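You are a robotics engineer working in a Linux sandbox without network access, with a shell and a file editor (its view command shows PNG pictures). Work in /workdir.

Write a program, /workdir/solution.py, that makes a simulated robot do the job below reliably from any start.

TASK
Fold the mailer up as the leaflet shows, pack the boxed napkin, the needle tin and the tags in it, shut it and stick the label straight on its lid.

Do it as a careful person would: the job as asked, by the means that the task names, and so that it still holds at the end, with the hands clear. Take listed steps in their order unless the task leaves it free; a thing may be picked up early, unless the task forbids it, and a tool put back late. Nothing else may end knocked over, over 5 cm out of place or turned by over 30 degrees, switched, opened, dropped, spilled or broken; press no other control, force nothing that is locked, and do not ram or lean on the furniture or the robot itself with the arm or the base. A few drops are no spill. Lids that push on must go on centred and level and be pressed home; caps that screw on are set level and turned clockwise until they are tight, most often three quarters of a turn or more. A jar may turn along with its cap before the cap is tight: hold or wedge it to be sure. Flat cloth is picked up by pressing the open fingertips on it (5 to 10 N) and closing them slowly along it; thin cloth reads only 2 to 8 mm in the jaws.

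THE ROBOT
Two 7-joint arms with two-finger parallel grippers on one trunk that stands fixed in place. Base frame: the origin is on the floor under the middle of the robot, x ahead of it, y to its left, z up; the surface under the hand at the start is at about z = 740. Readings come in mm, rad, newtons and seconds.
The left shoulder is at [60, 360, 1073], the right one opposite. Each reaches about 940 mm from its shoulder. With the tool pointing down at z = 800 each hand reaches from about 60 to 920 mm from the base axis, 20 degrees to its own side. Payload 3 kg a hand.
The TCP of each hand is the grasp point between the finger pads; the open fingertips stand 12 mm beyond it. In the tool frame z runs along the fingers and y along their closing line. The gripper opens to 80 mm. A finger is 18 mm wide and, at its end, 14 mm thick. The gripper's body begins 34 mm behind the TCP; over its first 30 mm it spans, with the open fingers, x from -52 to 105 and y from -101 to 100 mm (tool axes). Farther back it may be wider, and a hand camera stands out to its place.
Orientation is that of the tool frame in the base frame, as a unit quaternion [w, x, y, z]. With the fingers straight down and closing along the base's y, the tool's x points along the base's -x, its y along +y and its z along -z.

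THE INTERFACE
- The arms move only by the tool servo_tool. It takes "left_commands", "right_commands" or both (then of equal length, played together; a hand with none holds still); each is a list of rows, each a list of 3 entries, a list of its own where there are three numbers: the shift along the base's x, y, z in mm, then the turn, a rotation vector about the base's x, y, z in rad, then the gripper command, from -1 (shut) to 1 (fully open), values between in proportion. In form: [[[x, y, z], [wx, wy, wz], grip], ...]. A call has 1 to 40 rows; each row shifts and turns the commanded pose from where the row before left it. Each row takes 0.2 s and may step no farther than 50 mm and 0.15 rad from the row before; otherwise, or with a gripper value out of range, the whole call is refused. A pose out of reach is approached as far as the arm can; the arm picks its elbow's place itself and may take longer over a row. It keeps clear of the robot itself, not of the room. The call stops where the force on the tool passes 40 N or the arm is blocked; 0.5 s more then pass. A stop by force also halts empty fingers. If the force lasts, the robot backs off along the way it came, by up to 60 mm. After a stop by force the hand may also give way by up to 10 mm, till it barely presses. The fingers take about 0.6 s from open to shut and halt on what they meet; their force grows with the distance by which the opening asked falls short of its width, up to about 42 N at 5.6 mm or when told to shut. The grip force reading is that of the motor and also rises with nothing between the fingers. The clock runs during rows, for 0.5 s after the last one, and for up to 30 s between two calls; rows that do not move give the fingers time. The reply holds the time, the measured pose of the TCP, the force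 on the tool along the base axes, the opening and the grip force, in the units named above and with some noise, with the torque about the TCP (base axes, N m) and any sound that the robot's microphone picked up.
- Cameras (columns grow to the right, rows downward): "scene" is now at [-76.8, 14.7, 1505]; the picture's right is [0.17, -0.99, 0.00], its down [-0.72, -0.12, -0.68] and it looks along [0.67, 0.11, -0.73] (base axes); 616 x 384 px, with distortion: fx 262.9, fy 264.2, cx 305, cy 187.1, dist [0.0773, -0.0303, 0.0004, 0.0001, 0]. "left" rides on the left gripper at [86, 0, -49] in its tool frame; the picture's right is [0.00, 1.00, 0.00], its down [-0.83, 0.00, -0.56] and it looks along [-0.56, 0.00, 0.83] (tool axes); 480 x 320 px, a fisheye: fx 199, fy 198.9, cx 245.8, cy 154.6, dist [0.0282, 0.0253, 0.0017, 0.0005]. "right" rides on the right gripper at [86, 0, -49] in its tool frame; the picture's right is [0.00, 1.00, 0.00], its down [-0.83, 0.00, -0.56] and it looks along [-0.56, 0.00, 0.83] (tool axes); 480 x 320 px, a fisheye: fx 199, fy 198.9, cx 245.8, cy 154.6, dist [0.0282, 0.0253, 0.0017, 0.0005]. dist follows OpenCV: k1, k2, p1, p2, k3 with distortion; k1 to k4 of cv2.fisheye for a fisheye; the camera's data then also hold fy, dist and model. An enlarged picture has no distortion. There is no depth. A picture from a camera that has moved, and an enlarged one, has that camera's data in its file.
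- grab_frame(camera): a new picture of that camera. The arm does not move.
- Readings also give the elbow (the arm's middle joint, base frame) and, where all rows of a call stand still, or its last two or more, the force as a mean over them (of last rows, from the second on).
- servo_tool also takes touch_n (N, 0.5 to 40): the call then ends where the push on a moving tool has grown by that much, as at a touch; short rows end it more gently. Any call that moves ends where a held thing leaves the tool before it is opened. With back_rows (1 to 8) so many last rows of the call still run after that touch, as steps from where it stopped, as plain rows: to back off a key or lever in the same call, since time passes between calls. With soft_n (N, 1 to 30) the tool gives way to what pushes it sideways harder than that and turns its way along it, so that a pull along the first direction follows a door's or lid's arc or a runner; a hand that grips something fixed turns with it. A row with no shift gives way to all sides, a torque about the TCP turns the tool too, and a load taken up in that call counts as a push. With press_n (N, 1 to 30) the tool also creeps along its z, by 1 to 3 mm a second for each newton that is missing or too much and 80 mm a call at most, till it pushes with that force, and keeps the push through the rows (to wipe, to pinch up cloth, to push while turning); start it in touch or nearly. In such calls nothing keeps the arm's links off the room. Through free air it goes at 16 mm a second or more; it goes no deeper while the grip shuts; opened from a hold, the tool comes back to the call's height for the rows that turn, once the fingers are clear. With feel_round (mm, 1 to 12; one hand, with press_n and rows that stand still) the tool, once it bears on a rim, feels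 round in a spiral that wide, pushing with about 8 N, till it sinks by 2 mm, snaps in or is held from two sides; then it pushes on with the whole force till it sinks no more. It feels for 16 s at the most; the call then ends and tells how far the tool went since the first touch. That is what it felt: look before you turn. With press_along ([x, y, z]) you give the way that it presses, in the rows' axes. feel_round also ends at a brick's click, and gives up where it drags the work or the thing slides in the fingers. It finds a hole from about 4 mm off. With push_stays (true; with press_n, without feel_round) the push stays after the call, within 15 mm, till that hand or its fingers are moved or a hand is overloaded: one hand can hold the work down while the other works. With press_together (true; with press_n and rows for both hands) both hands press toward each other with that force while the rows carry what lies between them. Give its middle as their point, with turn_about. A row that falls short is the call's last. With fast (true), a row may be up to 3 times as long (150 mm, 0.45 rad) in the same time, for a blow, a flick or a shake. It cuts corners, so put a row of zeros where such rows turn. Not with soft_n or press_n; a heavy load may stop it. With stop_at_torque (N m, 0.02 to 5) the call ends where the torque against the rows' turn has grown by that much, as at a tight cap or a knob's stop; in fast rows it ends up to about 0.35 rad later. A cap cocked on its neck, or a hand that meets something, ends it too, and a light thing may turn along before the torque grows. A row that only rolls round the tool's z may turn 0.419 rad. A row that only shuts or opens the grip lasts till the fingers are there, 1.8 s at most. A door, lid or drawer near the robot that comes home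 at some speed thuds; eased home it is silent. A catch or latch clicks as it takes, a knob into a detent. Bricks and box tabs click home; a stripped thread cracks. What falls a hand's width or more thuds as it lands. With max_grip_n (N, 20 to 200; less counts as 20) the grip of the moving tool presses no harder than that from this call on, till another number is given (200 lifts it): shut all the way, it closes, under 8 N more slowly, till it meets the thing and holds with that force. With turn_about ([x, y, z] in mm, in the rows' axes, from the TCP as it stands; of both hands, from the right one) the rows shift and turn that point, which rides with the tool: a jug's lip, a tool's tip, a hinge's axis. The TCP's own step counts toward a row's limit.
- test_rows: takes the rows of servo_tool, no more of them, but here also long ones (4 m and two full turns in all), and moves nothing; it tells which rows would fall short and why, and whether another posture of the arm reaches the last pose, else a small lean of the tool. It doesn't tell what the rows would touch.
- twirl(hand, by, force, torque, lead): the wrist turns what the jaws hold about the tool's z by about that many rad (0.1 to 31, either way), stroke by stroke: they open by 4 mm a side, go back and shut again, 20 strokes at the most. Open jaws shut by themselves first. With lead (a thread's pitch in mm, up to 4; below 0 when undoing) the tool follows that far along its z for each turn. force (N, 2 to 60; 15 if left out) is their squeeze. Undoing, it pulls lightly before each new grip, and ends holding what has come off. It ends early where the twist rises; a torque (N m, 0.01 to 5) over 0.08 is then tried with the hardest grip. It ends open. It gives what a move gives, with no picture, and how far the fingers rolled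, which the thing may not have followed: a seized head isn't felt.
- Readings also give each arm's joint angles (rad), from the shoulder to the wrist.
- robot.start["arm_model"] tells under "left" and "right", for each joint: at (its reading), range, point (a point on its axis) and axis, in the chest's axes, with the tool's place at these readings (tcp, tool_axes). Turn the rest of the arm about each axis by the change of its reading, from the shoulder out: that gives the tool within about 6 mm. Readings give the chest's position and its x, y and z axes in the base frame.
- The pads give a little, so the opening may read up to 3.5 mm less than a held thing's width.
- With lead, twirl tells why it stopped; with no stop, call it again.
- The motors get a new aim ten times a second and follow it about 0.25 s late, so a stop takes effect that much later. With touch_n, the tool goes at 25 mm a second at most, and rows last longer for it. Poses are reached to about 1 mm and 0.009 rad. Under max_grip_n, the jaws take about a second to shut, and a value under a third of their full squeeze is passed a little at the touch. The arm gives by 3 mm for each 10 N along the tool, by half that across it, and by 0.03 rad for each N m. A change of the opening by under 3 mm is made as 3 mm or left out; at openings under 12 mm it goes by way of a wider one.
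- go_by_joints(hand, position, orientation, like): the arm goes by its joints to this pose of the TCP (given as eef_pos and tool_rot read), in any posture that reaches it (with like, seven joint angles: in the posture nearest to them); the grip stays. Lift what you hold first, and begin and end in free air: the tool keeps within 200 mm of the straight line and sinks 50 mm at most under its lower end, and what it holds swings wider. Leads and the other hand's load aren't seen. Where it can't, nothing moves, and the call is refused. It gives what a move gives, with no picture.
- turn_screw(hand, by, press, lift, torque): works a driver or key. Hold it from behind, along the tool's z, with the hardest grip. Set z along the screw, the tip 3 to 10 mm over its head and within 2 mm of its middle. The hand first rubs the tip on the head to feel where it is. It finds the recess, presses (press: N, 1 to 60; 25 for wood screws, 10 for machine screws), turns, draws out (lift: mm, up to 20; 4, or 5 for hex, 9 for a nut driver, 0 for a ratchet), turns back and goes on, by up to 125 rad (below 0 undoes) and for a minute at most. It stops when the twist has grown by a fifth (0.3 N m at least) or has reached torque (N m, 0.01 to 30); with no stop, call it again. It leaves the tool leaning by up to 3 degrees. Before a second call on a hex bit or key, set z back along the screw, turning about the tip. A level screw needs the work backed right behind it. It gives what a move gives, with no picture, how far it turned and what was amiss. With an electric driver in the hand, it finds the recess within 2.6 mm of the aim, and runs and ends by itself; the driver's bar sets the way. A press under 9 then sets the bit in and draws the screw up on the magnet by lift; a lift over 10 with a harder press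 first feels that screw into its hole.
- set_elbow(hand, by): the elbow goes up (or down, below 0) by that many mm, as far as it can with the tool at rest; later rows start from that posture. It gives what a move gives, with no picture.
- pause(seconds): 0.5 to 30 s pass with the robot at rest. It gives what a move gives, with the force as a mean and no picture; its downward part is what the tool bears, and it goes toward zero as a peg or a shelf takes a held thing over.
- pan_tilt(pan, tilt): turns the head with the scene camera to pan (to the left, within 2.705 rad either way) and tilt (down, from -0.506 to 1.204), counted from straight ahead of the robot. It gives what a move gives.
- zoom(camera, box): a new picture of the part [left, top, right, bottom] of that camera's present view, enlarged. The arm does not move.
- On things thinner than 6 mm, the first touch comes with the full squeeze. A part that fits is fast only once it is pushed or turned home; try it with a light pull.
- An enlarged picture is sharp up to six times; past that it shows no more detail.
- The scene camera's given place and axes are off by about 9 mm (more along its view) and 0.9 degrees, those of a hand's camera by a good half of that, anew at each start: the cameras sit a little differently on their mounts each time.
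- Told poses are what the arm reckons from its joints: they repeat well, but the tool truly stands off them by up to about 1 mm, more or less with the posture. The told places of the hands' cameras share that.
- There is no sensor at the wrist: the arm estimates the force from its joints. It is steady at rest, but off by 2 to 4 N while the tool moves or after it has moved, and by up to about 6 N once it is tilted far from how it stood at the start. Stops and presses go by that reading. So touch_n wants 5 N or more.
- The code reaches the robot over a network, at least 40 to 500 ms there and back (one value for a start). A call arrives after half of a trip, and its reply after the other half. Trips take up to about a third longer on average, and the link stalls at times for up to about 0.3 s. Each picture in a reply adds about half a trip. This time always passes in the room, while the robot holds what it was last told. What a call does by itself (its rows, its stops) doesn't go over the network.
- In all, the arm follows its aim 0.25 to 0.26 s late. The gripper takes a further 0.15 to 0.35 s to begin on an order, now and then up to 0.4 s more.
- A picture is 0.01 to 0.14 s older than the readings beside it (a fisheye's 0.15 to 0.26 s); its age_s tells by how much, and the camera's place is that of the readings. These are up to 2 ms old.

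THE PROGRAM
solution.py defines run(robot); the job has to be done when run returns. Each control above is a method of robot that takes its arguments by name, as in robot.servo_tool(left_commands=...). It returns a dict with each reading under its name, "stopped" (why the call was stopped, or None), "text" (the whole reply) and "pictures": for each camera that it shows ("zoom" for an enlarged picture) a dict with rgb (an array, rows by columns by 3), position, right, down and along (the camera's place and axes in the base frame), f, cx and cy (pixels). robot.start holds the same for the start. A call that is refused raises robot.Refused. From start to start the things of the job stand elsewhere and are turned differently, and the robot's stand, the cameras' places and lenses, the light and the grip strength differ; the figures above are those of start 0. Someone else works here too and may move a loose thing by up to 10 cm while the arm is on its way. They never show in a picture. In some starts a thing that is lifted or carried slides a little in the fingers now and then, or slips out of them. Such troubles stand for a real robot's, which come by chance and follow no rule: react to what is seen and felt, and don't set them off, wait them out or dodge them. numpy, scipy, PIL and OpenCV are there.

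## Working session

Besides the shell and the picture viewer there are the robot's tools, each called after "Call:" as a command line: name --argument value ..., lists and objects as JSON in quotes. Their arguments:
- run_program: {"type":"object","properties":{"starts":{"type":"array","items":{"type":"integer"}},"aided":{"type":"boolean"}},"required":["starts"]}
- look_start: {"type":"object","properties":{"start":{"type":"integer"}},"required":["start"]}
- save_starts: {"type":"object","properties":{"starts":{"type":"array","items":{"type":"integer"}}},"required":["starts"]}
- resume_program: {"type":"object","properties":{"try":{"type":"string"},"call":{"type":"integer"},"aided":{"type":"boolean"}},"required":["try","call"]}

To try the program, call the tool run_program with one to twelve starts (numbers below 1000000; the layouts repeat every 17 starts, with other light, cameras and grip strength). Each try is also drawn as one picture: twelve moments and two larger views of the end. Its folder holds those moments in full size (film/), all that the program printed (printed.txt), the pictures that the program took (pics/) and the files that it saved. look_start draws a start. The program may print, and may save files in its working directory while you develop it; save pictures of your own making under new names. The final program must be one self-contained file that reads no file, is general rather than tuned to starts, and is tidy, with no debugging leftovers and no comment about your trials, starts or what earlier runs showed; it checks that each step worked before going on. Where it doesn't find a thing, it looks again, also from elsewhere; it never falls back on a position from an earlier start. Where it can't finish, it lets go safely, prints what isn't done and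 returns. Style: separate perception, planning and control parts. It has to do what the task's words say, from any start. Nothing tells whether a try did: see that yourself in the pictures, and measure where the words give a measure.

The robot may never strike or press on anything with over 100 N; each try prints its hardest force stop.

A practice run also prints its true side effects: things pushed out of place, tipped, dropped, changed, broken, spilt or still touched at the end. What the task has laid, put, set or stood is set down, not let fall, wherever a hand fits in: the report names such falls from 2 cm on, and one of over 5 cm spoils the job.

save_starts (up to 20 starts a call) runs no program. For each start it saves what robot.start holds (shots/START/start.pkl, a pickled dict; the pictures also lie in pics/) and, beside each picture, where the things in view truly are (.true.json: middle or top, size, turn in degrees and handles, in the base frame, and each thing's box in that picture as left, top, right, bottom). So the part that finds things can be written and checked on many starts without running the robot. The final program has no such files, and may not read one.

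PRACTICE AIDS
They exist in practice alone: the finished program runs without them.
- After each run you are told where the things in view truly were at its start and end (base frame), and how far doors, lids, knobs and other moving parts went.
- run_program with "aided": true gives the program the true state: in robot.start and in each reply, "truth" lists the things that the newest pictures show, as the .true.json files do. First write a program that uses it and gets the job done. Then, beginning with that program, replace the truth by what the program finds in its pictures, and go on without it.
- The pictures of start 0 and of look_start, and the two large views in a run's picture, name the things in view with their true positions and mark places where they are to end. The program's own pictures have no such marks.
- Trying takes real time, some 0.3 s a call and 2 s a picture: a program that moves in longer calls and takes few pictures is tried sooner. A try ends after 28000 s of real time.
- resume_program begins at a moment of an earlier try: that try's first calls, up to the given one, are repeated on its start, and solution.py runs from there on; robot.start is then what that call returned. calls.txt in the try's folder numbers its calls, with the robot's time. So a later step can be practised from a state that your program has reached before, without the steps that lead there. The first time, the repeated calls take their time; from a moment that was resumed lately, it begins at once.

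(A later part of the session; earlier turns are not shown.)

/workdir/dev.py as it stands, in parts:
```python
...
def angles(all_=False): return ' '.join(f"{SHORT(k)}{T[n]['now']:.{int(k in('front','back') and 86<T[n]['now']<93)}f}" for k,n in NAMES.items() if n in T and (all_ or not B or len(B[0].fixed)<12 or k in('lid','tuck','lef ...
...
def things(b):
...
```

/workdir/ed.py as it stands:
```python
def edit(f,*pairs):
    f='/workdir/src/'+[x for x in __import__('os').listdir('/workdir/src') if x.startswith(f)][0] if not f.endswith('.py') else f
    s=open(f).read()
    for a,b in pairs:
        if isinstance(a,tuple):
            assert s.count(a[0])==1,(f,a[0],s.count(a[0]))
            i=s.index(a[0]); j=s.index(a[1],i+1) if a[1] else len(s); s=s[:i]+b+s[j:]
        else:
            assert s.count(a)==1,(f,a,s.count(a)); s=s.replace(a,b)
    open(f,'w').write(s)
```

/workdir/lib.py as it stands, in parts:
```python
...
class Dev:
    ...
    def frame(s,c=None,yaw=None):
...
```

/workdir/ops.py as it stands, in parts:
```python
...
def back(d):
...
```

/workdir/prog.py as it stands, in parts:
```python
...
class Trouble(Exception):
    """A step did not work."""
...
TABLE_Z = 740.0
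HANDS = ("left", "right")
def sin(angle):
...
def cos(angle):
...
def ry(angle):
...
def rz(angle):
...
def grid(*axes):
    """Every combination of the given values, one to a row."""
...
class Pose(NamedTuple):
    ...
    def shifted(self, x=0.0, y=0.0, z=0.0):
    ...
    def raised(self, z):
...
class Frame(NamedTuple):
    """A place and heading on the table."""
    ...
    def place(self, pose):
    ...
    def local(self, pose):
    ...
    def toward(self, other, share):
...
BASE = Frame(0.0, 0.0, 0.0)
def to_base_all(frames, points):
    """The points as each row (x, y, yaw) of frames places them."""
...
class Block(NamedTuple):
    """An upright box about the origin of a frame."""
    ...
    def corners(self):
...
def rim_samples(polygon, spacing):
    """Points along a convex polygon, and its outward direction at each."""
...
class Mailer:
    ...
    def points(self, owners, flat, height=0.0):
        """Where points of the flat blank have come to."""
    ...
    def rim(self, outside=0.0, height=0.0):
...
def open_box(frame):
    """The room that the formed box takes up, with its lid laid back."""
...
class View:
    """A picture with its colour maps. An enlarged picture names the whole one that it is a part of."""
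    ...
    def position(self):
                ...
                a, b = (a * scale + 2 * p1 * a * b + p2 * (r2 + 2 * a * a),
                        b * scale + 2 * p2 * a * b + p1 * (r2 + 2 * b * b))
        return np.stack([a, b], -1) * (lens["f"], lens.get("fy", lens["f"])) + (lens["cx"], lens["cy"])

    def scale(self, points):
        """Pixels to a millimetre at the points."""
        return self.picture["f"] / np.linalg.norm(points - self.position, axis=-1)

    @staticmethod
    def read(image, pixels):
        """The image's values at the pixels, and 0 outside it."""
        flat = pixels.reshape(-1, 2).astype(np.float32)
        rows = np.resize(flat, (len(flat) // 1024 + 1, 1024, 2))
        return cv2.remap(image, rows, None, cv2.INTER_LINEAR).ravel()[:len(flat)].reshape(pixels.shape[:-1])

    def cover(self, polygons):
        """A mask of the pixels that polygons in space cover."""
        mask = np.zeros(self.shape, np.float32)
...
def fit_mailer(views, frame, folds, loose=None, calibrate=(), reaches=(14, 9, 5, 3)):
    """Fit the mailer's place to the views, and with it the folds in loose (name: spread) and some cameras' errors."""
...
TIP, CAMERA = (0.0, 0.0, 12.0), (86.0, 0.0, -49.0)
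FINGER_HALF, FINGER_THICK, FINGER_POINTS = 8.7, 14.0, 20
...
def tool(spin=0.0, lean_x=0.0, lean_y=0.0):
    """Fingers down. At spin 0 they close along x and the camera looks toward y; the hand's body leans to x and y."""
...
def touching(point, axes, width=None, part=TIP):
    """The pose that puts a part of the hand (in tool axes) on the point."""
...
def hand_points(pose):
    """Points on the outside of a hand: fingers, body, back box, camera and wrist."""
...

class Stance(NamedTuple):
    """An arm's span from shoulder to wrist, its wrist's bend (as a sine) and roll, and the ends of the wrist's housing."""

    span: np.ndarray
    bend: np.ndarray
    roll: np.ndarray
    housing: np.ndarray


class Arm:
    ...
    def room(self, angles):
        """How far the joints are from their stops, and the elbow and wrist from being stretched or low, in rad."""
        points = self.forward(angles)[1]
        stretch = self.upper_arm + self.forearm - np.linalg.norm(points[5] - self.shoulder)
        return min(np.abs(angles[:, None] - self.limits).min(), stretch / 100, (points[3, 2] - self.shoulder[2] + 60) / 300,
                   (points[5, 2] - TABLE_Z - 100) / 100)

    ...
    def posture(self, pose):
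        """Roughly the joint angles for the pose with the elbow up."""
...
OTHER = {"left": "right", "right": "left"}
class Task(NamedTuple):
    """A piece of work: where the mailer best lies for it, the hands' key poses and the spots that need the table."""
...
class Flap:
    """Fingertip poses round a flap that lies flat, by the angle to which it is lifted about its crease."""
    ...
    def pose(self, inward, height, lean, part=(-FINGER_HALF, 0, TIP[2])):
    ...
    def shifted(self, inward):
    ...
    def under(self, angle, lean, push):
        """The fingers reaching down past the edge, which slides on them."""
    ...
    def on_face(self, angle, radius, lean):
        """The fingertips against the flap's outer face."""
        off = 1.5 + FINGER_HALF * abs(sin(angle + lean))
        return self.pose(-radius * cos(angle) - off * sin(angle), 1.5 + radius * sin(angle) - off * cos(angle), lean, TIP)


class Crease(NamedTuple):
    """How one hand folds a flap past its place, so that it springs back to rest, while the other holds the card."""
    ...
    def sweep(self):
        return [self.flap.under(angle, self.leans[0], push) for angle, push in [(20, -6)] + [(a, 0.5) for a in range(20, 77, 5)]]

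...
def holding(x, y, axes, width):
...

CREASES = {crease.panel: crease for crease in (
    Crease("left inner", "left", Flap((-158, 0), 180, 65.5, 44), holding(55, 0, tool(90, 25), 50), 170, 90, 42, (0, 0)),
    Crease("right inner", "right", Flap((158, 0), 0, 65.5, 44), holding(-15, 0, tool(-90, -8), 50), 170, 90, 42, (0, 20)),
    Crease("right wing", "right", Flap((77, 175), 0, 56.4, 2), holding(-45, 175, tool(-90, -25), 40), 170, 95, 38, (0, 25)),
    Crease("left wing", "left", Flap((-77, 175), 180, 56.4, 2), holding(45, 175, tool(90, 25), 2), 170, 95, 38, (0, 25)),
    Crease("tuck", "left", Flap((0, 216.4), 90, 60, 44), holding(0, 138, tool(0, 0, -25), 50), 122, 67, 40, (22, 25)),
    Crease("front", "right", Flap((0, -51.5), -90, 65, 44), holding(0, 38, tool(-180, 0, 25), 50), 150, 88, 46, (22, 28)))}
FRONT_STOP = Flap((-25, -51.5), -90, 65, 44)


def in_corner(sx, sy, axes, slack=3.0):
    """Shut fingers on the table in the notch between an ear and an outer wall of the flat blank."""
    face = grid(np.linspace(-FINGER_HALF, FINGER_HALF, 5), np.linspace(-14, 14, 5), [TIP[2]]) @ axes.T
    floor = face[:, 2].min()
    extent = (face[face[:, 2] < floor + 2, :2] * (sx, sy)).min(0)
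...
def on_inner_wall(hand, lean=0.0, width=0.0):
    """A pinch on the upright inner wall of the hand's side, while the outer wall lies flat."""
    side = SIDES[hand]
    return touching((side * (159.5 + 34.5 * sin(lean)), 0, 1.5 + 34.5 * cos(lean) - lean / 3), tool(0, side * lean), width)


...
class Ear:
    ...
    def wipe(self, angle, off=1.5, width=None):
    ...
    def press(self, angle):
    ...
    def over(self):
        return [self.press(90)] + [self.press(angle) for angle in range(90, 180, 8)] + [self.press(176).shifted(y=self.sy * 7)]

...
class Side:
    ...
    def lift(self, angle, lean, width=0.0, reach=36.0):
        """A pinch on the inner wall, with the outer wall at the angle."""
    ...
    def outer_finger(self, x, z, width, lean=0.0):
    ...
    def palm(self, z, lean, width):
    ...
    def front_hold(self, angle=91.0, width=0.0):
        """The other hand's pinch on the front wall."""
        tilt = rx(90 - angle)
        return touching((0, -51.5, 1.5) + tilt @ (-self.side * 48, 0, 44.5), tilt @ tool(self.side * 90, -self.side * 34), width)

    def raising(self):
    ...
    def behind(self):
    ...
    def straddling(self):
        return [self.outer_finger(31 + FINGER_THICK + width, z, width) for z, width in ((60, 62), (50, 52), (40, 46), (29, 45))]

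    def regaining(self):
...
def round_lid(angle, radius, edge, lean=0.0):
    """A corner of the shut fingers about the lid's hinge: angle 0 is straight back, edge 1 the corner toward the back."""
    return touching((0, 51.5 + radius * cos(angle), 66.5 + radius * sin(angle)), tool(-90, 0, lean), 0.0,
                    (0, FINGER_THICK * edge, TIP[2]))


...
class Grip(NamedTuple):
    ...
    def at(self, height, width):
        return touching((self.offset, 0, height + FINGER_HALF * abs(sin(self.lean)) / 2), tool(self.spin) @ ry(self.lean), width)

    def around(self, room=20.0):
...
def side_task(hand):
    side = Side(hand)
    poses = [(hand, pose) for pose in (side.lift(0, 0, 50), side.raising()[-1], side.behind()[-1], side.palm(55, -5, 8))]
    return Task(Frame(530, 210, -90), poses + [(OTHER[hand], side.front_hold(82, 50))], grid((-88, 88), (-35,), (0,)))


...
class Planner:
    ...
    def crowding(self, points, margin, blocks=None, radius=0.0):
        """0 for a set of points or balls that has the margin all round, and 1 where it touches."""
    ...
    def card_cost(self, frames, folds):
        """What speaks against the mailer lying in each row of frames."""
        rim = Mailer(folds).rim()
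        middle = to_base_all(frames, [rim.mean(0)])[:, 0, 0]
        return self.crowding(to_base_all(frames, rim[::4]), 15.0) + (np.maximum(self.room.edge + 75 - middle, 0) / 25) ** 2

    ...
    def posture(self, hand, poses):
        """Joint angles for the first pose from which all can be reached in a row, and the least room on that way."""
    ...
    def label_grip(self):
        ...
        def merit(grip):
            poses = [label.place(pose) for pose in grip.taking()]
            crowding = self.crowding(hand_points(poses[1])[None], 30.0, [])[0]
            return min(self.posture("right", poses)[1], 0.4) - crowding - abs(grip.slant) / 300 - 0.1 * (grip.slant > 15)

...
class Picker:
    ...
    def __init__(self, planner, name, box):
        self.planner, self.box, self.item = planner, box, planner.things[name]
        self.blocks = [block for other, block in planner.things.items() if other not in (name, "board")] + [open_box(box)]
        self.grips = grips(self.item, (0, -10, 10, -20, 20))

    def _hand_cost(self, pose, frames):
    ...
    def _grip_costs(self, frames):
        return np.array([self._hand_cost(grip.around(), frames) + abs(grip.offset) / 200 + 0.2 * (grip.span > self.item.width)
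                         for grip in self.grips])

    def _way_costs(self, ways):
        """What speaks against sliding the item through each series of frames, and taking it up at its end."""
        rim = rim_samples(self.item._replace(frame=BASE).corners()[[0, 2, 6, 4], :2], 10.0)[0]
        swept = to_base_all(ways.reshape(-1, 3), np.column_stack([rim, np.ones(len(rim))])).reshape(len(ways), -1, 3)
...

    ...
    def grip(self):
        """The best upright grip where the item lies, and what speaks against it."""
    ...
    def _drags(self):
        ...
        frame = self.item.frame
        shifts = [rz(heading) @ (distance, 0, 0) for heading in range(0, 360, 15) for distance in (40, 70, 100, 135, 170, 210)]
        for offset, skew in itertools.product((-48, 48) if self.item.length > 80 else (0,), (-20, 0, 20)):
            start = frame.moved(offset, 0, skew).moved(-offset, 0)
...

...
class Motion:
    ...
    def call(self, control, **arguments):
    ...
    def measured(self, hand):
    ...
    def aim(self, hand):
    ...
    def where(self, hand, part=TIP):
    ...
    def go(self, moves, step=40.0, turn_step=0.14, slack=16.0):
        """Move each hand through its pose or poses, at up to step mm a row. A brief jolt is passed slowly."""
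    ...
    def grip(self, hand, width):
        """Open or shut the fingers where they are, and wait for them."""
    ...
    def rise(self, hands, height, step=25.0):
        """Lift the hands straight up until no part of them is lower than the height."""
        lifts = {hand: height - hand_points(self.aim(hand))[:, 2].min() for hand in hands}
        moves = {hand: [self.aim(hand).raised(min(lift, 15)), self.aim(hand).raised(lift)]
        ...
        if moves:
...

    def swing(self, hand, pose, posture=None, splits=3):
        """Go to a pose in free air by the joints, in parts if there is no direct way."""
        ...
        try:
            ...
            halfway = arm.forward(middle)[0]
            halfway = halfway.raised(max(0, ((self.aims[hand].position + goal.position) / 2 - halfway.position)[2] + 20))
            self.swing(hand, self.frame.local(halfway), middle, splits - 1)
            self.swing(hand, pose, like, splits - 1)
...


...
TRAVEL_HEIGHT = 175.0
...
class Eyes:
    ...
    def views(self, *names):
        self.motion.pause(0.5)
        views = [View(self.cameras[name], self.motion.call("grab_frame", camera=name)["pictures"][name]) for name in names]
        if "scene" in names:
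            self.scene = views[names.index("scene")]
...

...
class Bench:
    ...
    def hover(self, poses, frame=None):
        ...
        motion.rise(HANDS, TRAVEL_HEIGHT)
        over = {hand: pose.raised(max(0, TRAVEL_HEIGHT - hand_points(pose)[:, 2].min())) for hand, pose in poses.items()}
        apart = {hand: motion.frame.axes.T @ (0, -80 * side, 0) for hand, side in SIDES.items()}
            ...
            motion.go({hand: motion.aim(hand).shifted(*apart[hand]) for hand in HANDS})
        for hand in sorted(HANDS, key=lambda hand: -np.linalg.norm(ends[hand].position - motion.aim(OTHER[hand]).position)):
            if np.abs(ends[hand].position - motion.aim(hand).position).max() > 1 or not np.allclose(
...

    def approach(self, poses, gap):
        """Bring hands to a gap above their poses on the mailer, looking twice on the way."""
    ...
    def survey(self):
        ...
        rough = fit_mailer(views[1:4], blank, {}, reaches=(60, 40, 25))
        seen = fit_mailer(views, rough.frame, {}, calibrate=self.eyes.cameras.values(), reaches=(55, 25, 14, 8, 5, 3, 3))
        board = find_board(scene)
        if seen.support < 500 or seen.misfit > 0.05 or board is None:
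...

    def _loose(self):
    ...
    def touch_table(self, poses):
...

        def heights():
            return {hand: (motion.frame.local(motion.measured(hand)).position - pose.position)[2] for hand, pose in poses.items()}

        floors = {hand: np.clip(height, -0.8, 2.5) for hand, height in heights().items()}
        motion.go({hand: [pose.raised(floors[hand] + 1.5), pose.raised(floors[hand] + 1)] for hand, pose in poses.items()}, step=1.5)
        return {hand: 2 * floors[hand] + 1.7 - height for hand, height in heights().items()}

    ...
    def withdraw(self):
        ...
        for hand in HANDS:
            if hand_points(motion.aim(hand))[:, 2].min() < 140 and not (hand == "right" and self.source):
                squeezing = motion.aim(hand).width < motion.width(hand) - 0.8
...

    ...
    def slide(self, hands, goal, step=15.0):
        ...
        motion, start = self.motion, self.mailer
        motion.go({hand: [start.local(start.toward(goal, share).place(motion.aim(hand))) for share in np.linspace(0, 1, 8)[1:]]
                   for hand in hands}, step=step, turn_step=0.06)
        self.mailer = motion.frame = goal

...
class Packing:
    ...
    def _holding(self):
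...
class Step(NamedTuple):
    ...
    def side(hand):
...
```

```bash
cd /workdir; python3 - <<'E'
from ed import edit
edit('p7',('''        if not seen.trusted:
            raise Trouble("the mailer does not look as it should")''','''        if not seen.trusted:
            seen = fit_mailer(views[-1:], seen.frame, self.folds, self._loose())
            if not seen.trusted or seen.support < 70:
                raise Trouble("the mailer does not look as it should")'''))
edit('p8',('''        bench, motion, long = self.bench, self.motion, self.grip.item.length > 80
        bench.approach({"right": self.pose}, 80 - hand_points(self.pose)[:, 2].min())
''','''        bench, motion, long = self.bench, self.motion, self.grip.item.length > 80
        motion.rise(["right"], TRAVEL_HEIGHT)
        self._check_hold(name)
        bench.approach({"right": self.pose}, 80 - hand_points(self.pose)[:, 2].min())
        self._check_hold(name)
'''),
('''        if not self._holding():
            raise Trouble(f"the {name} has left the fingers")
''','''        self._check_hold(name)
'''),
('''    def _take(self, name):''','''    def _check_hold(self, name):
        if not self._holding():
            raise Trouble(f"the {name} is not in the fingers")

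    def _take(self, name):'''),
('''                if not self._holding():
                    raise Trouble(f"the fingers missed the {name}")
''','''                self._check_hold(name)
'''))
E
cat src/p1_geometry.py; sed -n 230,330p src/p2_perception.py; cat build.sh; awk 'length>120{print FILENAME":"FNR": "length}' src/*.py; python3 -m pyflakes prog.py 2>&1 | head
```

```text
"""Fold a roll-end mailer, pack three things in it, shut it and label it.

Lengths are in mm and angles in degrees. The mailer's frame lies on the table
under the middle of its base, with x toward its right wall and y toward its lid.
"""
import copy
import itertools
import re
from typing import NamedTuple

import cv2
import numpy as np
from scipy.optimize import least_squares
from scipy.spatial.transform import Rotation


class Trouble(Exception):
    """A step did not work."""


# =============================================================================
# Geometry and the shapes of the things
# =============================================================================

TABLE_Z = 740.0
HANDS = ("left", "right")


def sin(angle):
    return np.sin(np.radians(angle))


def cos(angle):
    return np.cos(np.radians(angle))


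def wrap(angle, period=360.0):
    return (angle + period / 2) % period - period / 2


def unit(vectors):
    return vectors / np.maximum(np.linalg.norm(vectors, axis=-1, keepdims=True), 1e-9)


def turn(axis, angle):
    return cv2.Rodrigues(np.radians(angle) * np.array(axis, float))[0]


def rx(angle):
    return turn((1, 0, 0), angle)


def ry(angle):
    return turn((0, 1, 0), angle)


def rz(angle):
    return turn((0, 0, 1), angle)


def grid(*axes):
    """Every combination of the given values, one to a row."""
    return np.stack(np.meshgrid(*axes, indexing="ij"), -1).reshape(-1, len(axes)).astype(float)


class Pose(NamedTuple):
    """Where a hand's TCP is, how it is turned and how far it is open (None: as before)."""

    position: np.ndarray
    axes: np.ndarray
    width: float = None

    def shifted(self, x=0.0, y=0.0, z=0.0):
        return self._replace(position=self.position + (x, y, z))

    def raised(self, z):
        return self.shifted(z=z)

    def drawn_back(self, distance):
        return self._replace(position=self.position - distance * self.axes[:, 2])

    def opened(self, width):
        return self._replace(width=width)


class Frame(NamedTuple):
    """A place and heading on the table."""

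    x: float
    y: float
    yaw: float

    @property
    def origin(self):
        return np.array([self.x, self.y, TABLE_Z])

    @property
    def axes(self):
        return rz(self.yaw)

    def to_base(self, points):
        return self.origin + np.asarray(points, float) @ self.axes.T

    def to_local(self, points):
        return (np.asarray(points, float) - self.origin) @ self.axes

    def place(self, pose):
        return Pose(self.to_base(pose.position), self.axes @ pose.axes, pose.width)

    def local(self, pose):
        return Pose(self.to_local(pose.position), self.axes.T @ pose.axes, pose.width)

    def moved(self, x, y, yaw=0.0):
        return Frame(*self.to_base((x, y, 0))[:2], self.yaw + yaw)

    def toward(self, other, share):
        return Frame(self.x + share * (other.x - self.x), self.y + share * (other.y - self.y),
                     self.yaw + share * wrap(other.yaw - self.yaw))

    def offset(self, other, radius=150.0):
        """How far apart the two frames put points within the radius."""
        return np.hypot(self.x - other.x, self.y - other.y) + radius * abs(np.radians(wrap(self.yaw - other.yaw)))


BASE = Frame(0.0, 0.0, 0.0)


def to_base_all(frames, points):
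    """The points as each row (x, y, yaw) of frames places them."""
    x, y, yaw = np.asarray(frames, float).T[:, :, None]
    px, py, pz = np.asarray(points, float).T
    return np.stack([x + cos(yaw) * px - sin(yaw) * py, y + sin(yaw) * px + cos(yaw) * py, 0 * x + TABLE_Z + pz], -1)


class Block(NamedTuple):
    """An upright box about the origin of a frame."""

    frame: Frame
    length: float
    width: float
    bottom: float
    top: float

    def corners(self):
        return self.frame.to_base(grid((-self.length / 2, self.length / 2), (-self.width / 2, self.width / 2),
                                       (self.bottom, self.top)))

    def distance(self, points):
        """How far the points are from the block and from the space under it."""
        beyond = np.abs(self.frame.to_local(points)) - (self.length / 2, self.width / 2, self.top)
        return np.linalg.norm(np.maximum(beyond, 0), axis=-1) + np.minimum(beyond.max(-1), 0)


def rim_samples(polygon, spacing):
    """Points along a convex polygon, and its outward direction at each."""
    polygon = np.array(polygon, float)
    points, outward = [], []
    for start, end in zip(polygon, np.roll(polygon, -1, 0)):
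        count = max(1, round(np.linalg.norm(end - start) / spacing))
        normal = unit((end - start)[::-1] * (1, -1))
        normal *= np.sign(normal @ (start - polygon.mean(0)))
        points += [start + (end - start) * (k + 0.5) / count for k in range(count)]
        outward += [normal] * count
    return np.array(points), np.array(outward)


class Panel(NamedTuple):
    parent: str
    crease: tuple
    axis: tuple
    outline: list


def mailer_panels():
    def mirrored(points, sx=1, sy=1):
        return [(sx * x, sy * y) for x, y in points]

    def across(half):
        return half + mirrored(half[::-1], sx=-1)

    def along(half):
        return half + mirrored(half[::-1], sy=-1)

    ear = [(85, 54.5), (132.4, 54.5), (132.4, 98), (108, 113.4), (85, 113.4)]
    wing = [(77, 118.5), (99, 128), (119, 143.5), (133.4, 163), (133.4, 190.4), (77, 211.2)]
    panels = {
        "base": Panel(None, (0, 0), (1, 0, 0), across([(88.2, -51.5), (88.2, 51.5)])),
        "front": Panel("base", (0, -51.5), (-1, 0, 0), across([(85, -116.5), (85, -51.5)])),
        "back": Panel("base", (0, 51.5), (1, 0, 0), across([(85, 51.5), (85, 116.5)])),
        "lid": Panel("back", (0, 116.5), (1, 0, 0), across([(77, 116.5), (77, 216.4)])),
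        "tuck": Panel("lid", (0, 216.4), (1, 0, 0), across([(72.3, 216.4), (72.3, 257), (67, 270.5), (55, 276.4)])),
    }
    for sign, side in ((-1, "left"), (1, "right")):
        for name, parent, x, outline in (
                ("front ear", "front", 85, mirrored(ear, sy=-1)),
                ("back ear", "back", 85, ear),
                ("wing", "lid", 77, wing),
                ("outer", "base", 88.2, along([(88.2, 52.5), (153.5, 52.5)])),
                ("top", side + " outer", 153.5, along([(153.5, 49), (160.3, 49)])),
                ("inner", side + " top", 160.3, along([(160.3, 48.6), (223.2, 45.6)]))):
            panels[f"{side} {name}"] = Panel(parent, (sign * x, 0), (0, -sign, 0), mirrored(outline, sx=sign))
    return panels


class Mailer:
    """The card's panels, hinged at their creases. Folds are angles by panel name."""

    CARD = 3.0
    PANELS = mailer_panels()
    SAMPLES = [rim_samples(panel.outline, 7.0) for panel in PANELS.values()]
    RIM = np.concatenate([points for points, _ in SAMPLES])
    OUTWARD = np.concatenate([outward for _, outward in SAMPLES])
    OWNER = np.concatenate([[k] * len(points) for k, (points, _) in enumerate(SAMPLES)])

    def __init__(self, folds):
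        placed = {None: (np.array([0, 0, self.CARD / 2]), np.eye(3))}
        for name, panel in self.PANELS.items():
            origin, axes = placed[panel.parent]
            crease = np.array([*panel.crease, 0.0])
            fold = turn(panel.axis, folds.get(name, 0.0))
            placed[name] = origin + axes @ (crease - fold @ crease), axes @ fold
        self.origins, self.axes = (np.array([placed[name][k] for name in self.PANELS]) for k in (0, 1))

    def points(self, owners, flat, height=0.0):
        """Where points of the flat blank have come to."""
        flat = np.column_stack([flat, np.broadcast_to(height, len(flat))])
        return self.origins[owners] + np.einsum("nij,nj->ni", self.axes[owners], flat)

    def rim(self, outside=0.0, height=0.0):
        return self.points(self.OWNER, self.RIM + outside * self.OUTWARD, height)

    @classmethod
    def belongs(cls, *names):
        return np.isin(cls.OWNER, [list(cls.PANELS).index(name) for name in names])


BOARD_TOP, FEEDER_TOP, ITEM_HEIGHT, LID_TOP = 6.0, 81.0, 16.0, 68.0
LABEL_WIDTH, LABEL_LENGTH = 50.0, 75.0
ITEMS = {"boxed napkin": (120.0, 50.0), "needle tin": (55.0, 33.0), "tags": (55.0, 38.0)}


def feeder_under(label):
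    """The feeder, given the label that it offers. The label's free end points along its -y."""
    return Block(label.frame.moved(0, 46), 120.0, 118.0, BOARD_TOP, FEEDER_TOP)


def open_box(frame):
    """The room that the formed box takes up, with its lid laid back."""
    return Block(frame.moved(0, 60), 182.0, 228.0, 0.0, 125.0)


def resting(item, board):
    """The item at the height of what it lies on."""
    bottom = BOARD_TOP if board.distance(item.corners() * (1, 1, 0) + (0, 0, TABLE_Z)).min() < -3 else 0.0
    return item._replace(bottom=bottom, top=bottom + ITEM_HEIGHT)
    signs = {"board": [(view.teal + 0.04) / 0.04],
             "feeder": [(0.5 - light) / 0.1, (0.1 - view.teal) / 0.03, (0.03 - view.yellow) / 0.03],
             "tags": [(view.yellow - 0.175) / 0.035],
             "needle tin": [(view.teal - 0.105) / 0.04],
             "boxed napkin": [(0.014 - view.teal) / 0.02, (light - 0.5) / 0.1, *pale],
             "label": [(0.07 - view.teal) / 0.05, (light - 0.72) / 0.25, *pale]}[name]
    return np.clip(np.min(signs, 0), -1, 1).astype(np.float32)


def block_scores(view, image, block, frames, bands):
    """For each row of frames, from -1 to 1: how well the block's silhouette fits the image."""
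    rim, outward = rim_samples(Block(BASE, *block[1:]).corners()[[0, 2, 6, 4], :2], max(block.length / 10, 2 * bands[0]))
    edge = to_base_all(frames, np.column_stack([rim, np.full(len(rim), block.top)]))
    out = to_base_all(frames, np.column_stack([rim + outward, np.full(len(rim), block.top)])) - edge
    edge[..., 2] -= (((view.position - edge) * out).sum(-1) > 0) * (block.top - block.bottom)
    pixels = view.project(edge)
    across = view.project(edge + out) - pixels
    steps = [view.read(image, pixels - band * across) - view.read(image, pixels + band * across) for band in bands]
    return np.mean(steps, (0, 2)) / 2


def find_block(views, name, block, span=12.0, turns=8.0, ignored=()):
    """The block at its best place within span and turns of where it was, and how well it fits there.

    What shows within the ignored polygons is taken for something else. Of the tin, only the lid is coloured.
    """
    images = [np.minimum(likeness(view, name), 1 - 2 * view.cover(ignored)) for view in views]
    bottom, block = block.bottom, block._replace(bottom=block.top - 2) if name == "needle tin" else block
    step = min(block.width / 6, max(span / 4, 1.5))
    while True:
        turn_step = np.degrees(step / (0.5 * max(block.length, block.width)))
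        shifts = step * np.arange(-np.ceil(span / step), np.ceil(span / step) + 1)
        frames = block.frame + grid(shifts, shifts, np.linspace(-turns, turns, 1 + 2 * round(turns / turn_step)))
        bands = (max(1.0, step), max(2.5, 2 * step))
        scores = np.concatenate([np.mean([block_scores(view, image, block, part, bands)
                                          for view, image in zip(views, images)], 0)
                                 for part in np.array_split(frames, len(frames) // 4000 + 1)])
        block = block._replace(frame=Frame(*frames[scores.argmax()]))
        if step < 0.6:
            scores = [block_scores(view, image, block, [block.frame], (3.0, 5.0)) for view, image in zip(views, images)]
            return block._replace(bottom=bottom), np.mean(scores)
        span, turns, step = 1.5 * step, min(turns, 1.5 * turn_step), step / 2.5


def find_board(view):
    """The order board, with its y toward the feeder, or None."""
    frames = grid(np.arange(380, 900, 14), np.arange(-450, 60, 14), np.arange(-180, 180, 10))
    patches = (("feeder", 1, grid((-44, 44), (52, 95, 140), [FEEDER_TOP])),
               ("feeder", 1, grid((-20, 20), (108, 140), [FEEDER_TOP])),
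               ("label", 1, grid((-12, 12), (28, 50, 72), [FEEDER_TOP])),
               ("board", 1, grid((-80, 0, 80), (-145, -90), [BOARD_TOP])),
               ("board", -1, grid((-115, 115), (-170, -100), [0])))
    scores = sum(sign * view.read(likeness(view, name), view.project(to_base_all(frames, points))).mean(1)
                 for name, sign, points in patches)
    board = Block(Frame(*frames[scores.argmax()]), 190.0, 320.0, 0.0, BOARD_TOP)
    board, score = find_block([view], "board", board, span=24, turns=12)
    return board if scores.max() > 2.5 and score > 0.4 else None


class Room:
    """A map of the table: its front edge, and how far each spot is from walls and things other than the job's."""

    CELL, CORNER, SIZE = 8.0, np.array([200.0, -900.0]), (120, 205)

    def __init__(self, scene, views, blank, board):
        cells = grid(*(self.CORNER[k] + self.CELL * np.arange(self.SIZE[k]) for k in (0, 1)), [TABLE_Z])
        x, y = cells[:, :2].T.reshape(2, *self.SIZE)
        near_blank = cv2.dilate(self._paint(blank.to_base(Mailer({}).rim()), Mailer.OWNER), np.ones((5, 5))) > 0
        near_board = board.distance(cells).reshape(self.SIZE) < 30
        lit = scene.read(scene.light * (scene.teal < WOOD), scene.project(cells)).reshape(self.SIZE)
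        profile = np.percentile(lit[:, np.abs(y[0]) < 560], 70, axis=1)
        self.edge = x[np.argmax(profile > 0.78 * np.median(profile[40:70])), 0]
        wood = np.any([view.verdict(cells) < 0 for view in views], 0).reshape(self.SIZE)
        taken = ~(wood | near_blank | near_board)
        first = np.argmax(x[:, 0] > self.edge + 30)
        taken[:first] = taken[first] & (y[0] < -400)
        taken = cv2.morphologyEx(taken.astype(np.uint8), cv2.MORPH_OPEN, np.ones((4, 4)))
        labels = cv2.connectedComponents(taken)[1]
        tall = (taken > 0) & np.isin(labels, np.concatenate([labels[-1], labels[:, 0]]))
        self._to_any, self._to_tall = self._distances(taken > 0), self._distances(tall)

    def _paint(self, points, owners):
        mask = np.zeros(self.SIZE, np.uint8)
        for owner in set(owners):
            cv2.fillPoly(mask, [np.round(self._cells(points[owners == owner])).astype(np.int32)], 1)
        return mask

    def _cells(self, points):
        return ((points[..., :2] - self.CORNER) / self.CELL)[..., ::-1]

    def _distances(self, mask):
        outside, inside = (cv2.distanceTransform(part.astype(np.uint8), cv2.DIST_L2, 5) for part in (~mask, mask))
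        return (outside - inside - 0.5) * self.CELL

    def clearance(self, points):
        cells = np.clip(self._cells(points), 0, np.array(self.SIZE[::-1]) - 1)
        over_flat_things = np.maximum(View.read(self._to_any, cells), 3 * (points[..., 2] - TABLE_Z - 10))
        return np.minimum(View.read(self._to_tall, cells), over_flat_things)
#!/bin/sh
# build.sh [dev]: concatenate the parts into solution.py
cd /workdir; cat src/p[0-9]*.py > prog.py; cp prog.py solution.py
[ "$1" = dev ] && cat >> solution.py <<'X'


exec(compile(open('/workdir/dev.py').read(), '/workdir/dev.py', 'exec'))
X
python3 -m py_compile solution.py
src/p2_perception.py:241: 121
src/p3_planning.py:44: 123
src/p3_planning.py:97: 124
src/p4_moves.py:63: 122
src/p4_moves.py:82: 129
src/p4_moves.py:109: 122
src/p4_moves.py:110: 124
src/p4_moves.py:111: 121
src/p4_moves.py:113: 123
src/p4_moves.py:128: 123
src/p4_moves.py:189: 127
src/p4_moves.py:215: 129
src/p4_moves.py:230: 128
src/p4_moves.py:242: 122
src/p4_moves.py:277: 129
src/p4_moves.py:408: 121
src/p5_planner.py:32: 123
src/p5_planner.py:100: 121
src/p5_planner.py:110: 122
src/p5_planner.py:117: 126
src/p5_planner.py:124: 139
src/p5_planner.py:126: 137
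src/p5_planner.py:127: 137
src/p5_planner.py:151: 127
src/p6_control.py:147: 121
src/p7_job.py:24: 123
src/p7_job.py:56: 121
src/p7_job.py:62: 124
src/p7_job.py:109: 121
src/p7_job.py:224: 130
src/p7_job.py:227: 133
src/p7_job.py:276: 127
python3.13: No module named pyflakes
```

```bash
cd /workdir; python3 - <<'E'
from ed import edit
edit('p1',('''
    @classmethod
    def belongs(cls, *names):
        return np.isin(cls.OWNER, [list(cls.PANELS).index(name) for name in names])
''',''),
('''    def distance(self, points):
        """How far the points are from the block and from the space under it."""''','''    def rim(self, spacing):
        """Points round the block in its own frame, and the outward direction at each."""
        return rim_samples(self._replace(frame=BASE).corners()[[0, 2, 6, 4], :2], spacing)

    def distance(self, points):
        """How far the points are from the block and from the space under it."""'''))
edit('p2',("rim, outward = rim_samples(Block(BASE, *block[1:]).corners()[[0, 2, 6, 4], :2], max(block.length / 10, 2 * bands[0]))","rim, outward = block.rim(max(block.length / 10, 2 * bands[0]))"))
edit('p3',('''    """An arm's span from shoulder to wrist, its wrist's bend (as a sine) and roll, and the ends of the wrist's housing."""''','''    """An arm's span from shoulder to wrist, and its wrist's bend (as a sine), roll and housing (by its two ends)."""'''),
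('''        return min(np.abs(angles[:, None] - self.limits).min(), stretch / 100, (points[3, 2] - self.shoulder[2] + 60) / 300,
                   (points[5, 2] - TABLE_Z - 100) / 100)''','''        return min(np.abs(angles[:, None] - self.limits).min(), stretch / 100,
                   (points[3, 2] - self.shoulder[2] + 60) / 300, (points[5, 2] - TABLE_Z - 100) / 100)'''))
edit('p4',('''        return self.pose(-radius * cos(angle) - off * sin(angle), 1.5 + radius * sin(angle) - off * cos(angle), lean, TIP)''',
'''        inward, up = -radius * cos(angle) - off * sin(angle), 1.5 + radius * sin(angle) - off * cos(angle)
        return self.pose(inward, up, lean, TIP)'''),
('''        return [self.flap.under(angle, self.leans[0], push) for angle, push in [(20, -6)] + [(a, 0.5) for a in range(20, 77, 5)]]''',
'''        ways = [(20, -6)] + [(angle, 0.5) for angle in range(20, 77, 5)]
        return [self.flap.under(angle, self.leans[0], push) for angle, push in ways]'''),
(('CREASES = {crease.panel','FRONT_STOP ='),'''CREASES = {crease.panel: crease for crease in (
    Crease("left inner", "left", Flap((-158, 0), 180, 65.5, 44), holding(55, 0, tool(90, 25), 50),
           end=170, rest=90, radius=42, leans=(0, 0)),
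    Crease("right inner", "right", Flap((158, 0), 0, 65.5, 44), holding(-15, 0, tool(-90, -8), 50),
           end=170, rest=90, radius=42, leans=(0, 20)),
    Crease("right wing", "right", Flap((77, 175), 0, 56.4, 2), holding(-45, 175, tool(-90, -25), 40),
           end=170, rest=95, radius=38, leans=(0, 25)),
    Crease("left wing", "left", Flap((-77, 175), 180, 56.4, 2), holding(45, 175, tool(90, 25), 2),
           end=170, rest=95, radius=38, leans=(0, 25)),
    Crease("tuck", "left", Flap((0, 216.4), 90, 60, 44), holding(0, 138, tool(0, 0, -25), 50),
           end=122, rest=67, radius=40, leans=(22, 25)),
    Crease("front", "right", Flap((0, -51.5), -90, 65, 44), holding(0, 38, tool(-180, 0, 25), 50),
           end=150, rest=88, radius=46, leans=(22, 28)))}
'''),
('''    return touching((side * (159.5 + 34.5 * sin(lean)), 0, 1.5 + 34.5 * cos(lean) - lean / 3), tool(0, side * lean), width)''',
'''    point = side * (159.5 + 34.5 * sin(lean)), 0, 1.5 + 34.5 * cos(lean) - lean / 3
    return touching(point, tool(0, side * lean), width)'''),
('''        return [self.press(90)] + [self.press(angle) for angle in range(90, 180, 8)] + [self.press(176).shifted(y=self.sy * 7)]''',
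'''        return [self.press(angle) for angle in (90, *range(90, 180, 8))] + [self.press(176).shifted(y=self.sy * 7)]'''),
('''        return [self.wipe(0, off, max(width, self.width)) for off, width in ((42, 68), (34, 62), (26, 46), (18, 32))] \\
            + [self.wipe(0, 10), self.wipe(0)]''','''        narrowing = ((42, 68), (34, 62), (26, 46), (18, 32))
        return [self.wipe(0, off, max(width, self.width)) for off, width in narrowing] + [self.wipe(0, 10), self.wipe(0)]'''),
('''        return touching((0, -51.5, 1.5) + tilt @ (-self.side * 48, 0, 44.5), tilt @ tool(self.side * 90, -self.side * 34), width)''',
'''        point = (0, -51.5, 1.5) + tilt @ (-self.side * 48, 0, 44.5)
        return touching(point, tilt @ tool(self.side * 90, -self.side * 34), width)'''),
('''        return [self.outer_finger(31 + FINGER_THICK + width, z, width) for z, width in ((60, 62), (50, 52), (40, 46), (29, 45))]''',
'''        return [self.outer_finger(31 + FINGER_THICK + width, z, width)
                for z, width in ((60, 62), (50, 52), (40, 46), (29, 45))]'''),
('''    """A corner of the shut fingers about the lid's hinge: angle 0 is straight back, edge 1 the corner toward the back."""''','''    """The back (1) or front (-1) edge of the shut fingertips about the lid's hinge. Angle 0 is straight back."""'''),
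('''        return touching((self.offset, 0, height + FINGER_HALF * abs(sin(self.lean)) / 2), tool(self.spin) @ ry(self.lean), width)''',
'''        point = self.offset, 0, height + FINGER_HALF * abs(sin(self.lean)) / 2
        return touching(point, tool(self.spin) @ ry(self.lean), width)'''),
('''    poses = [(hand, pose) for pose in (side.lift(0, 0, 50), side.raising()[-1], side.behind()[-1], side.palm(55, -5, 8))]
    return Task(Frame(530, 210, -90), poses + [(OTHER[hand], side.front_hold(82, 50))], grid((-88, 88), (-35,), (0,)))''',
'''    poses = side.lift(0, 0, 50), side.raising()[-1], side.behind()[-1], side.palm(55, -5, 8)
    return Task(Frame(530, 210, -90), [(hand, pose) for pose in poses] + [(OTHER[hand], side.front_hold(82, 50))],
                grid((-88, 88), (-35,), (0,)))'''))
edit('p5',('''        return self.crowding(to_base_all(frames, rim[::4]), 15.0) + (np.maximum(self.room.edge + 75 - middle, 0) / 25) ** 2''',
'''        overhang = np.maximum(self.room.edge + 75 - middle, 0)
        return self.crowding(to_base_all(frames, rim[::4]), 15.0) + (overhang / 25) ** 2'''),
('''            return min(self.posture("right", poses)[1], 0.4) - crowding - abs(grip.slant) / 300 - 0.1 * (grip.slant > 15)''',
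'''            room = min(self.posture("right", poses)[1], 0.4)
            return room - crowding - abs(grip.slant) / 300 - 0.1 * (grip.slant > 15)'''),
('''        self.blocks = [block for other, block in planner.things.items() if other not in (name, "board")] + [open_box(box)]''',
'''        self.blocks = [block for other, block in planner.things.items() if other not in (name, "board")]
        self.blocks.append(open_box(box))'''),
('''        return np.array([self._hand_cost(grip.around(), frames) + abs(grip.offset) / 200 + 0.2 * (grip.span > self.item.width)
                         for grip in self.grips])''','''        return np.array([self._hand_cost(grip.around(), frames) + abs(grip.offset) / 200
                         + 0.2 * (grip.span > self.item.width) for grip in self.grips])'''),
(('        rim = rim_samples(self.item._replace','    @staticmethod\n    def _ways'),'''        board, rim, ends = self.planner.things["board"], self.item.rim(10.0)[0], ways[:, -1]
        swept = to_base_all(ways.reshape(-1, 3), np.column_stack([rim, np.ones(len(rim))])).reshape(len(ways), -1, 3)
        blocks = [block for block in self.blocks if block.bottom < self.item.top] + [board] * (self.item.bottom < 1)
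        tipped = ((board.distance(to_base_all(ends, [(0, 0, 0)]))[:, 0] > -5.9)
                  & (board.distance(swept[:, -len(rim):]).min(1) < 0))
        length = np.linalg.norm(ends[:, :2] - self.item.frame[:2], axis=1)
        return (self._grip_costs(ends).min(0) + 0.3 * tipped + length / 400
                + 4 * self.planner.crowding(swept, 6.0, blocks) + 5 * (ends[:, 0] < self.planner.room.edge + 60))

'''),
('''        shifts = [rz(heading) @ (distance, 0, 0) for heading in range(0, 360, 15) for distance in (40, 70, 100, 135, 170, 210)]''',
'''        shifts = [rz(heading) @ (distance, 0, 0) for heading in range(0, 360, 15)
                  for distance in (40, 70, 100, 135, 170, 210)]'''))
edit('p6',('''            halfway = halfway.raised(max(0, ((self.aims[hand].position + goal.position) / 2 - halfway.position)[2] + 20))
            self.swing(hand, self.frame.local(halfway), middle, splits - 1)''','''            sag = ((self.aims[hand].position + goal.position) / 2 - halfway.position)[2]
            self.swing(hand, self.frame.local(halfway.raised(max(0, sag + 20))), middle, splits - 1)'''))
edit('p7',('''        views = [View(self.cameras[name], self.motion.call("grab_frame", camera=name)["pictures"][name]) for name in names]''',
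'''        views = [View(self.cameras[name], self.motion.call("grab_frame", camera=name)["pictures"][name])
                 for name in names]'''),
('''        over = {hand: pose.raised(max(0, TRAVEL_HEIGHT - hand_points(pose)[:, 2].min())) for hand, pose in poses.items()}''',
'''        over = {hand: pose.raised(max(0, TRAVEL_HEIGHT - lowest(pose))) for hand, pose in poses.items()}'''),
('''        for hand in sorted(HANDS, key=lambda hand: -np.linalg.norm(ends[hand].position - motion.aim(OTHER[hand]).position)):''',
'''        gaps = {hand: np.linalg.norm(ends[hand].position - motion.aim(OTHER[hand]).position) for hand in HANDS}
        for hand in sorted(HANDS, key=gaps.get, reverse=True):'''),
('''        seen = fit_mailer(views, rough.frame, {}, calibrate=self.eyes.cameras.values(), reaches=(55, 25, 14, 8, 5, 3, 3))''',
'''        seen = fit_mailer(views, rough.frame, {}, calibrate=self.eyes.cameras.values(),
                          reaches=(55, 25, 14, 8, 5, 3, 3))'''),
('''            return {hand: (motion.frame.local(motion.measured(hand)).position - pose.position)[2] for hand, pose in poses.items()}''',
'''            return {hand: motion.where(hand, (0, 0, 0))[2] - pose.position[2] for hand, pose in poses.items()}'''),
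('''        motion.go({hand: [pose.raised(floors[hand] + 1.5), pose.raised(floors[hand] + 1)] for hand, pose in poses.items()}, step=1.5)''',
'''        motion.go({hand: [pose.raised(floors[hand] + gap) for gap in (1.5, 1)] for hand, pose in poses.items()},
                  step=1.5)'''),
('''        motion.go({hand: [start.local(start.toward(goal, share).place(motion.aim(hand))) for share in np.linspace(0, 1, 8)[1:]]
                   for hand in hands}, step=step, turn_step=0.06)''','''        way = [start.toward(goal, share) for share in np.linspace(0, 1, 8)[1:]]
        motion.go({hand: [start.local(frame.place(motion.aim(hand))) for frame in way] for hand in hands},
                  step=step, turn_step=0.06)'''),
("hand_points(motion.aim(hand))[:, 2].min() < 140","lowest(motion.aim(hand)) < 140"))
edit('p6',("hand_points(self.aim(hand))[:, 2].min()","lowest(self.aim(hand))"))
edit('p8',("hand_points(self.pose)[:, 2].min()","lowest(self.pose)"))
edit('p3',('''class Stance(NamedTuple):''','''def lowest(pose):
    return hand_points(pose)[:, 2].min()


class Stance(NamedTuple):'''))
E
./build.sh dev; awk 'length>120{print FILENAME":"FNR": "length}' src/*.py; grep -n "belongs" dev.py src/*; python3 - <<'E'
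import ast,re
src=open('/workdir/prog.py').read(); t=ast.parse(src)
names=set()
for n in ast.walk(t):
    if isinstance(n,(ast.FunctionDef,ast.ClassDef)): names.add(n.name)
    if isinstance(n,ast.Assign):
        for x in ast.walk(ast.Tuple(n.targets)):
            if isinstance(x,ast.Name): names.add(x.id)
            if isinstance(x,ast.Attribute): names.add(x.attr)
print([n for n in names if len(re.findall(r'\b'+n+r'\b',src))<2])
E
python3 /tmp/t7.py 9 2>&1 | tail -8
```

```text
src/p4_moves.py:192: 121
['run']
 9 slant-55 room0.00 put0.00 | 22.1 drag[-51.  -1.  25.]->[-121.   -7.] z[-0.24 -0.09  0.97] 1.6 | 24.1 drag[-7.  3. 24.]->[-89.  60.] z[-0.6   0.22  0.77] 1.3 | 62.1 drag[-2.  6. 25.]->[-209.   42.] z[-0.17  0.47  0.87] 3.3 8s
```

```bash
cd /workdir; python3 - <<'E'
from ed import edit
edit('p4',('''        narrowing = ((42, 68), (34, 62), (26, 46), (18, 32))
        return [self.wipe(0, off, max(width, self.width)) for off, width in narrowing] + [self.wipe(0, 10), self.wipe(0)]''','''        ways = (42, 68), (34, 62), (26, 46), (18, 32)
        return [self.wipe(0, off, max(width, self.width)) for off, width in ways] + [self.wipe(0, 10), self.wipe(0)]'''))
E
./build.sh dev
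```

```text
(no output)
```

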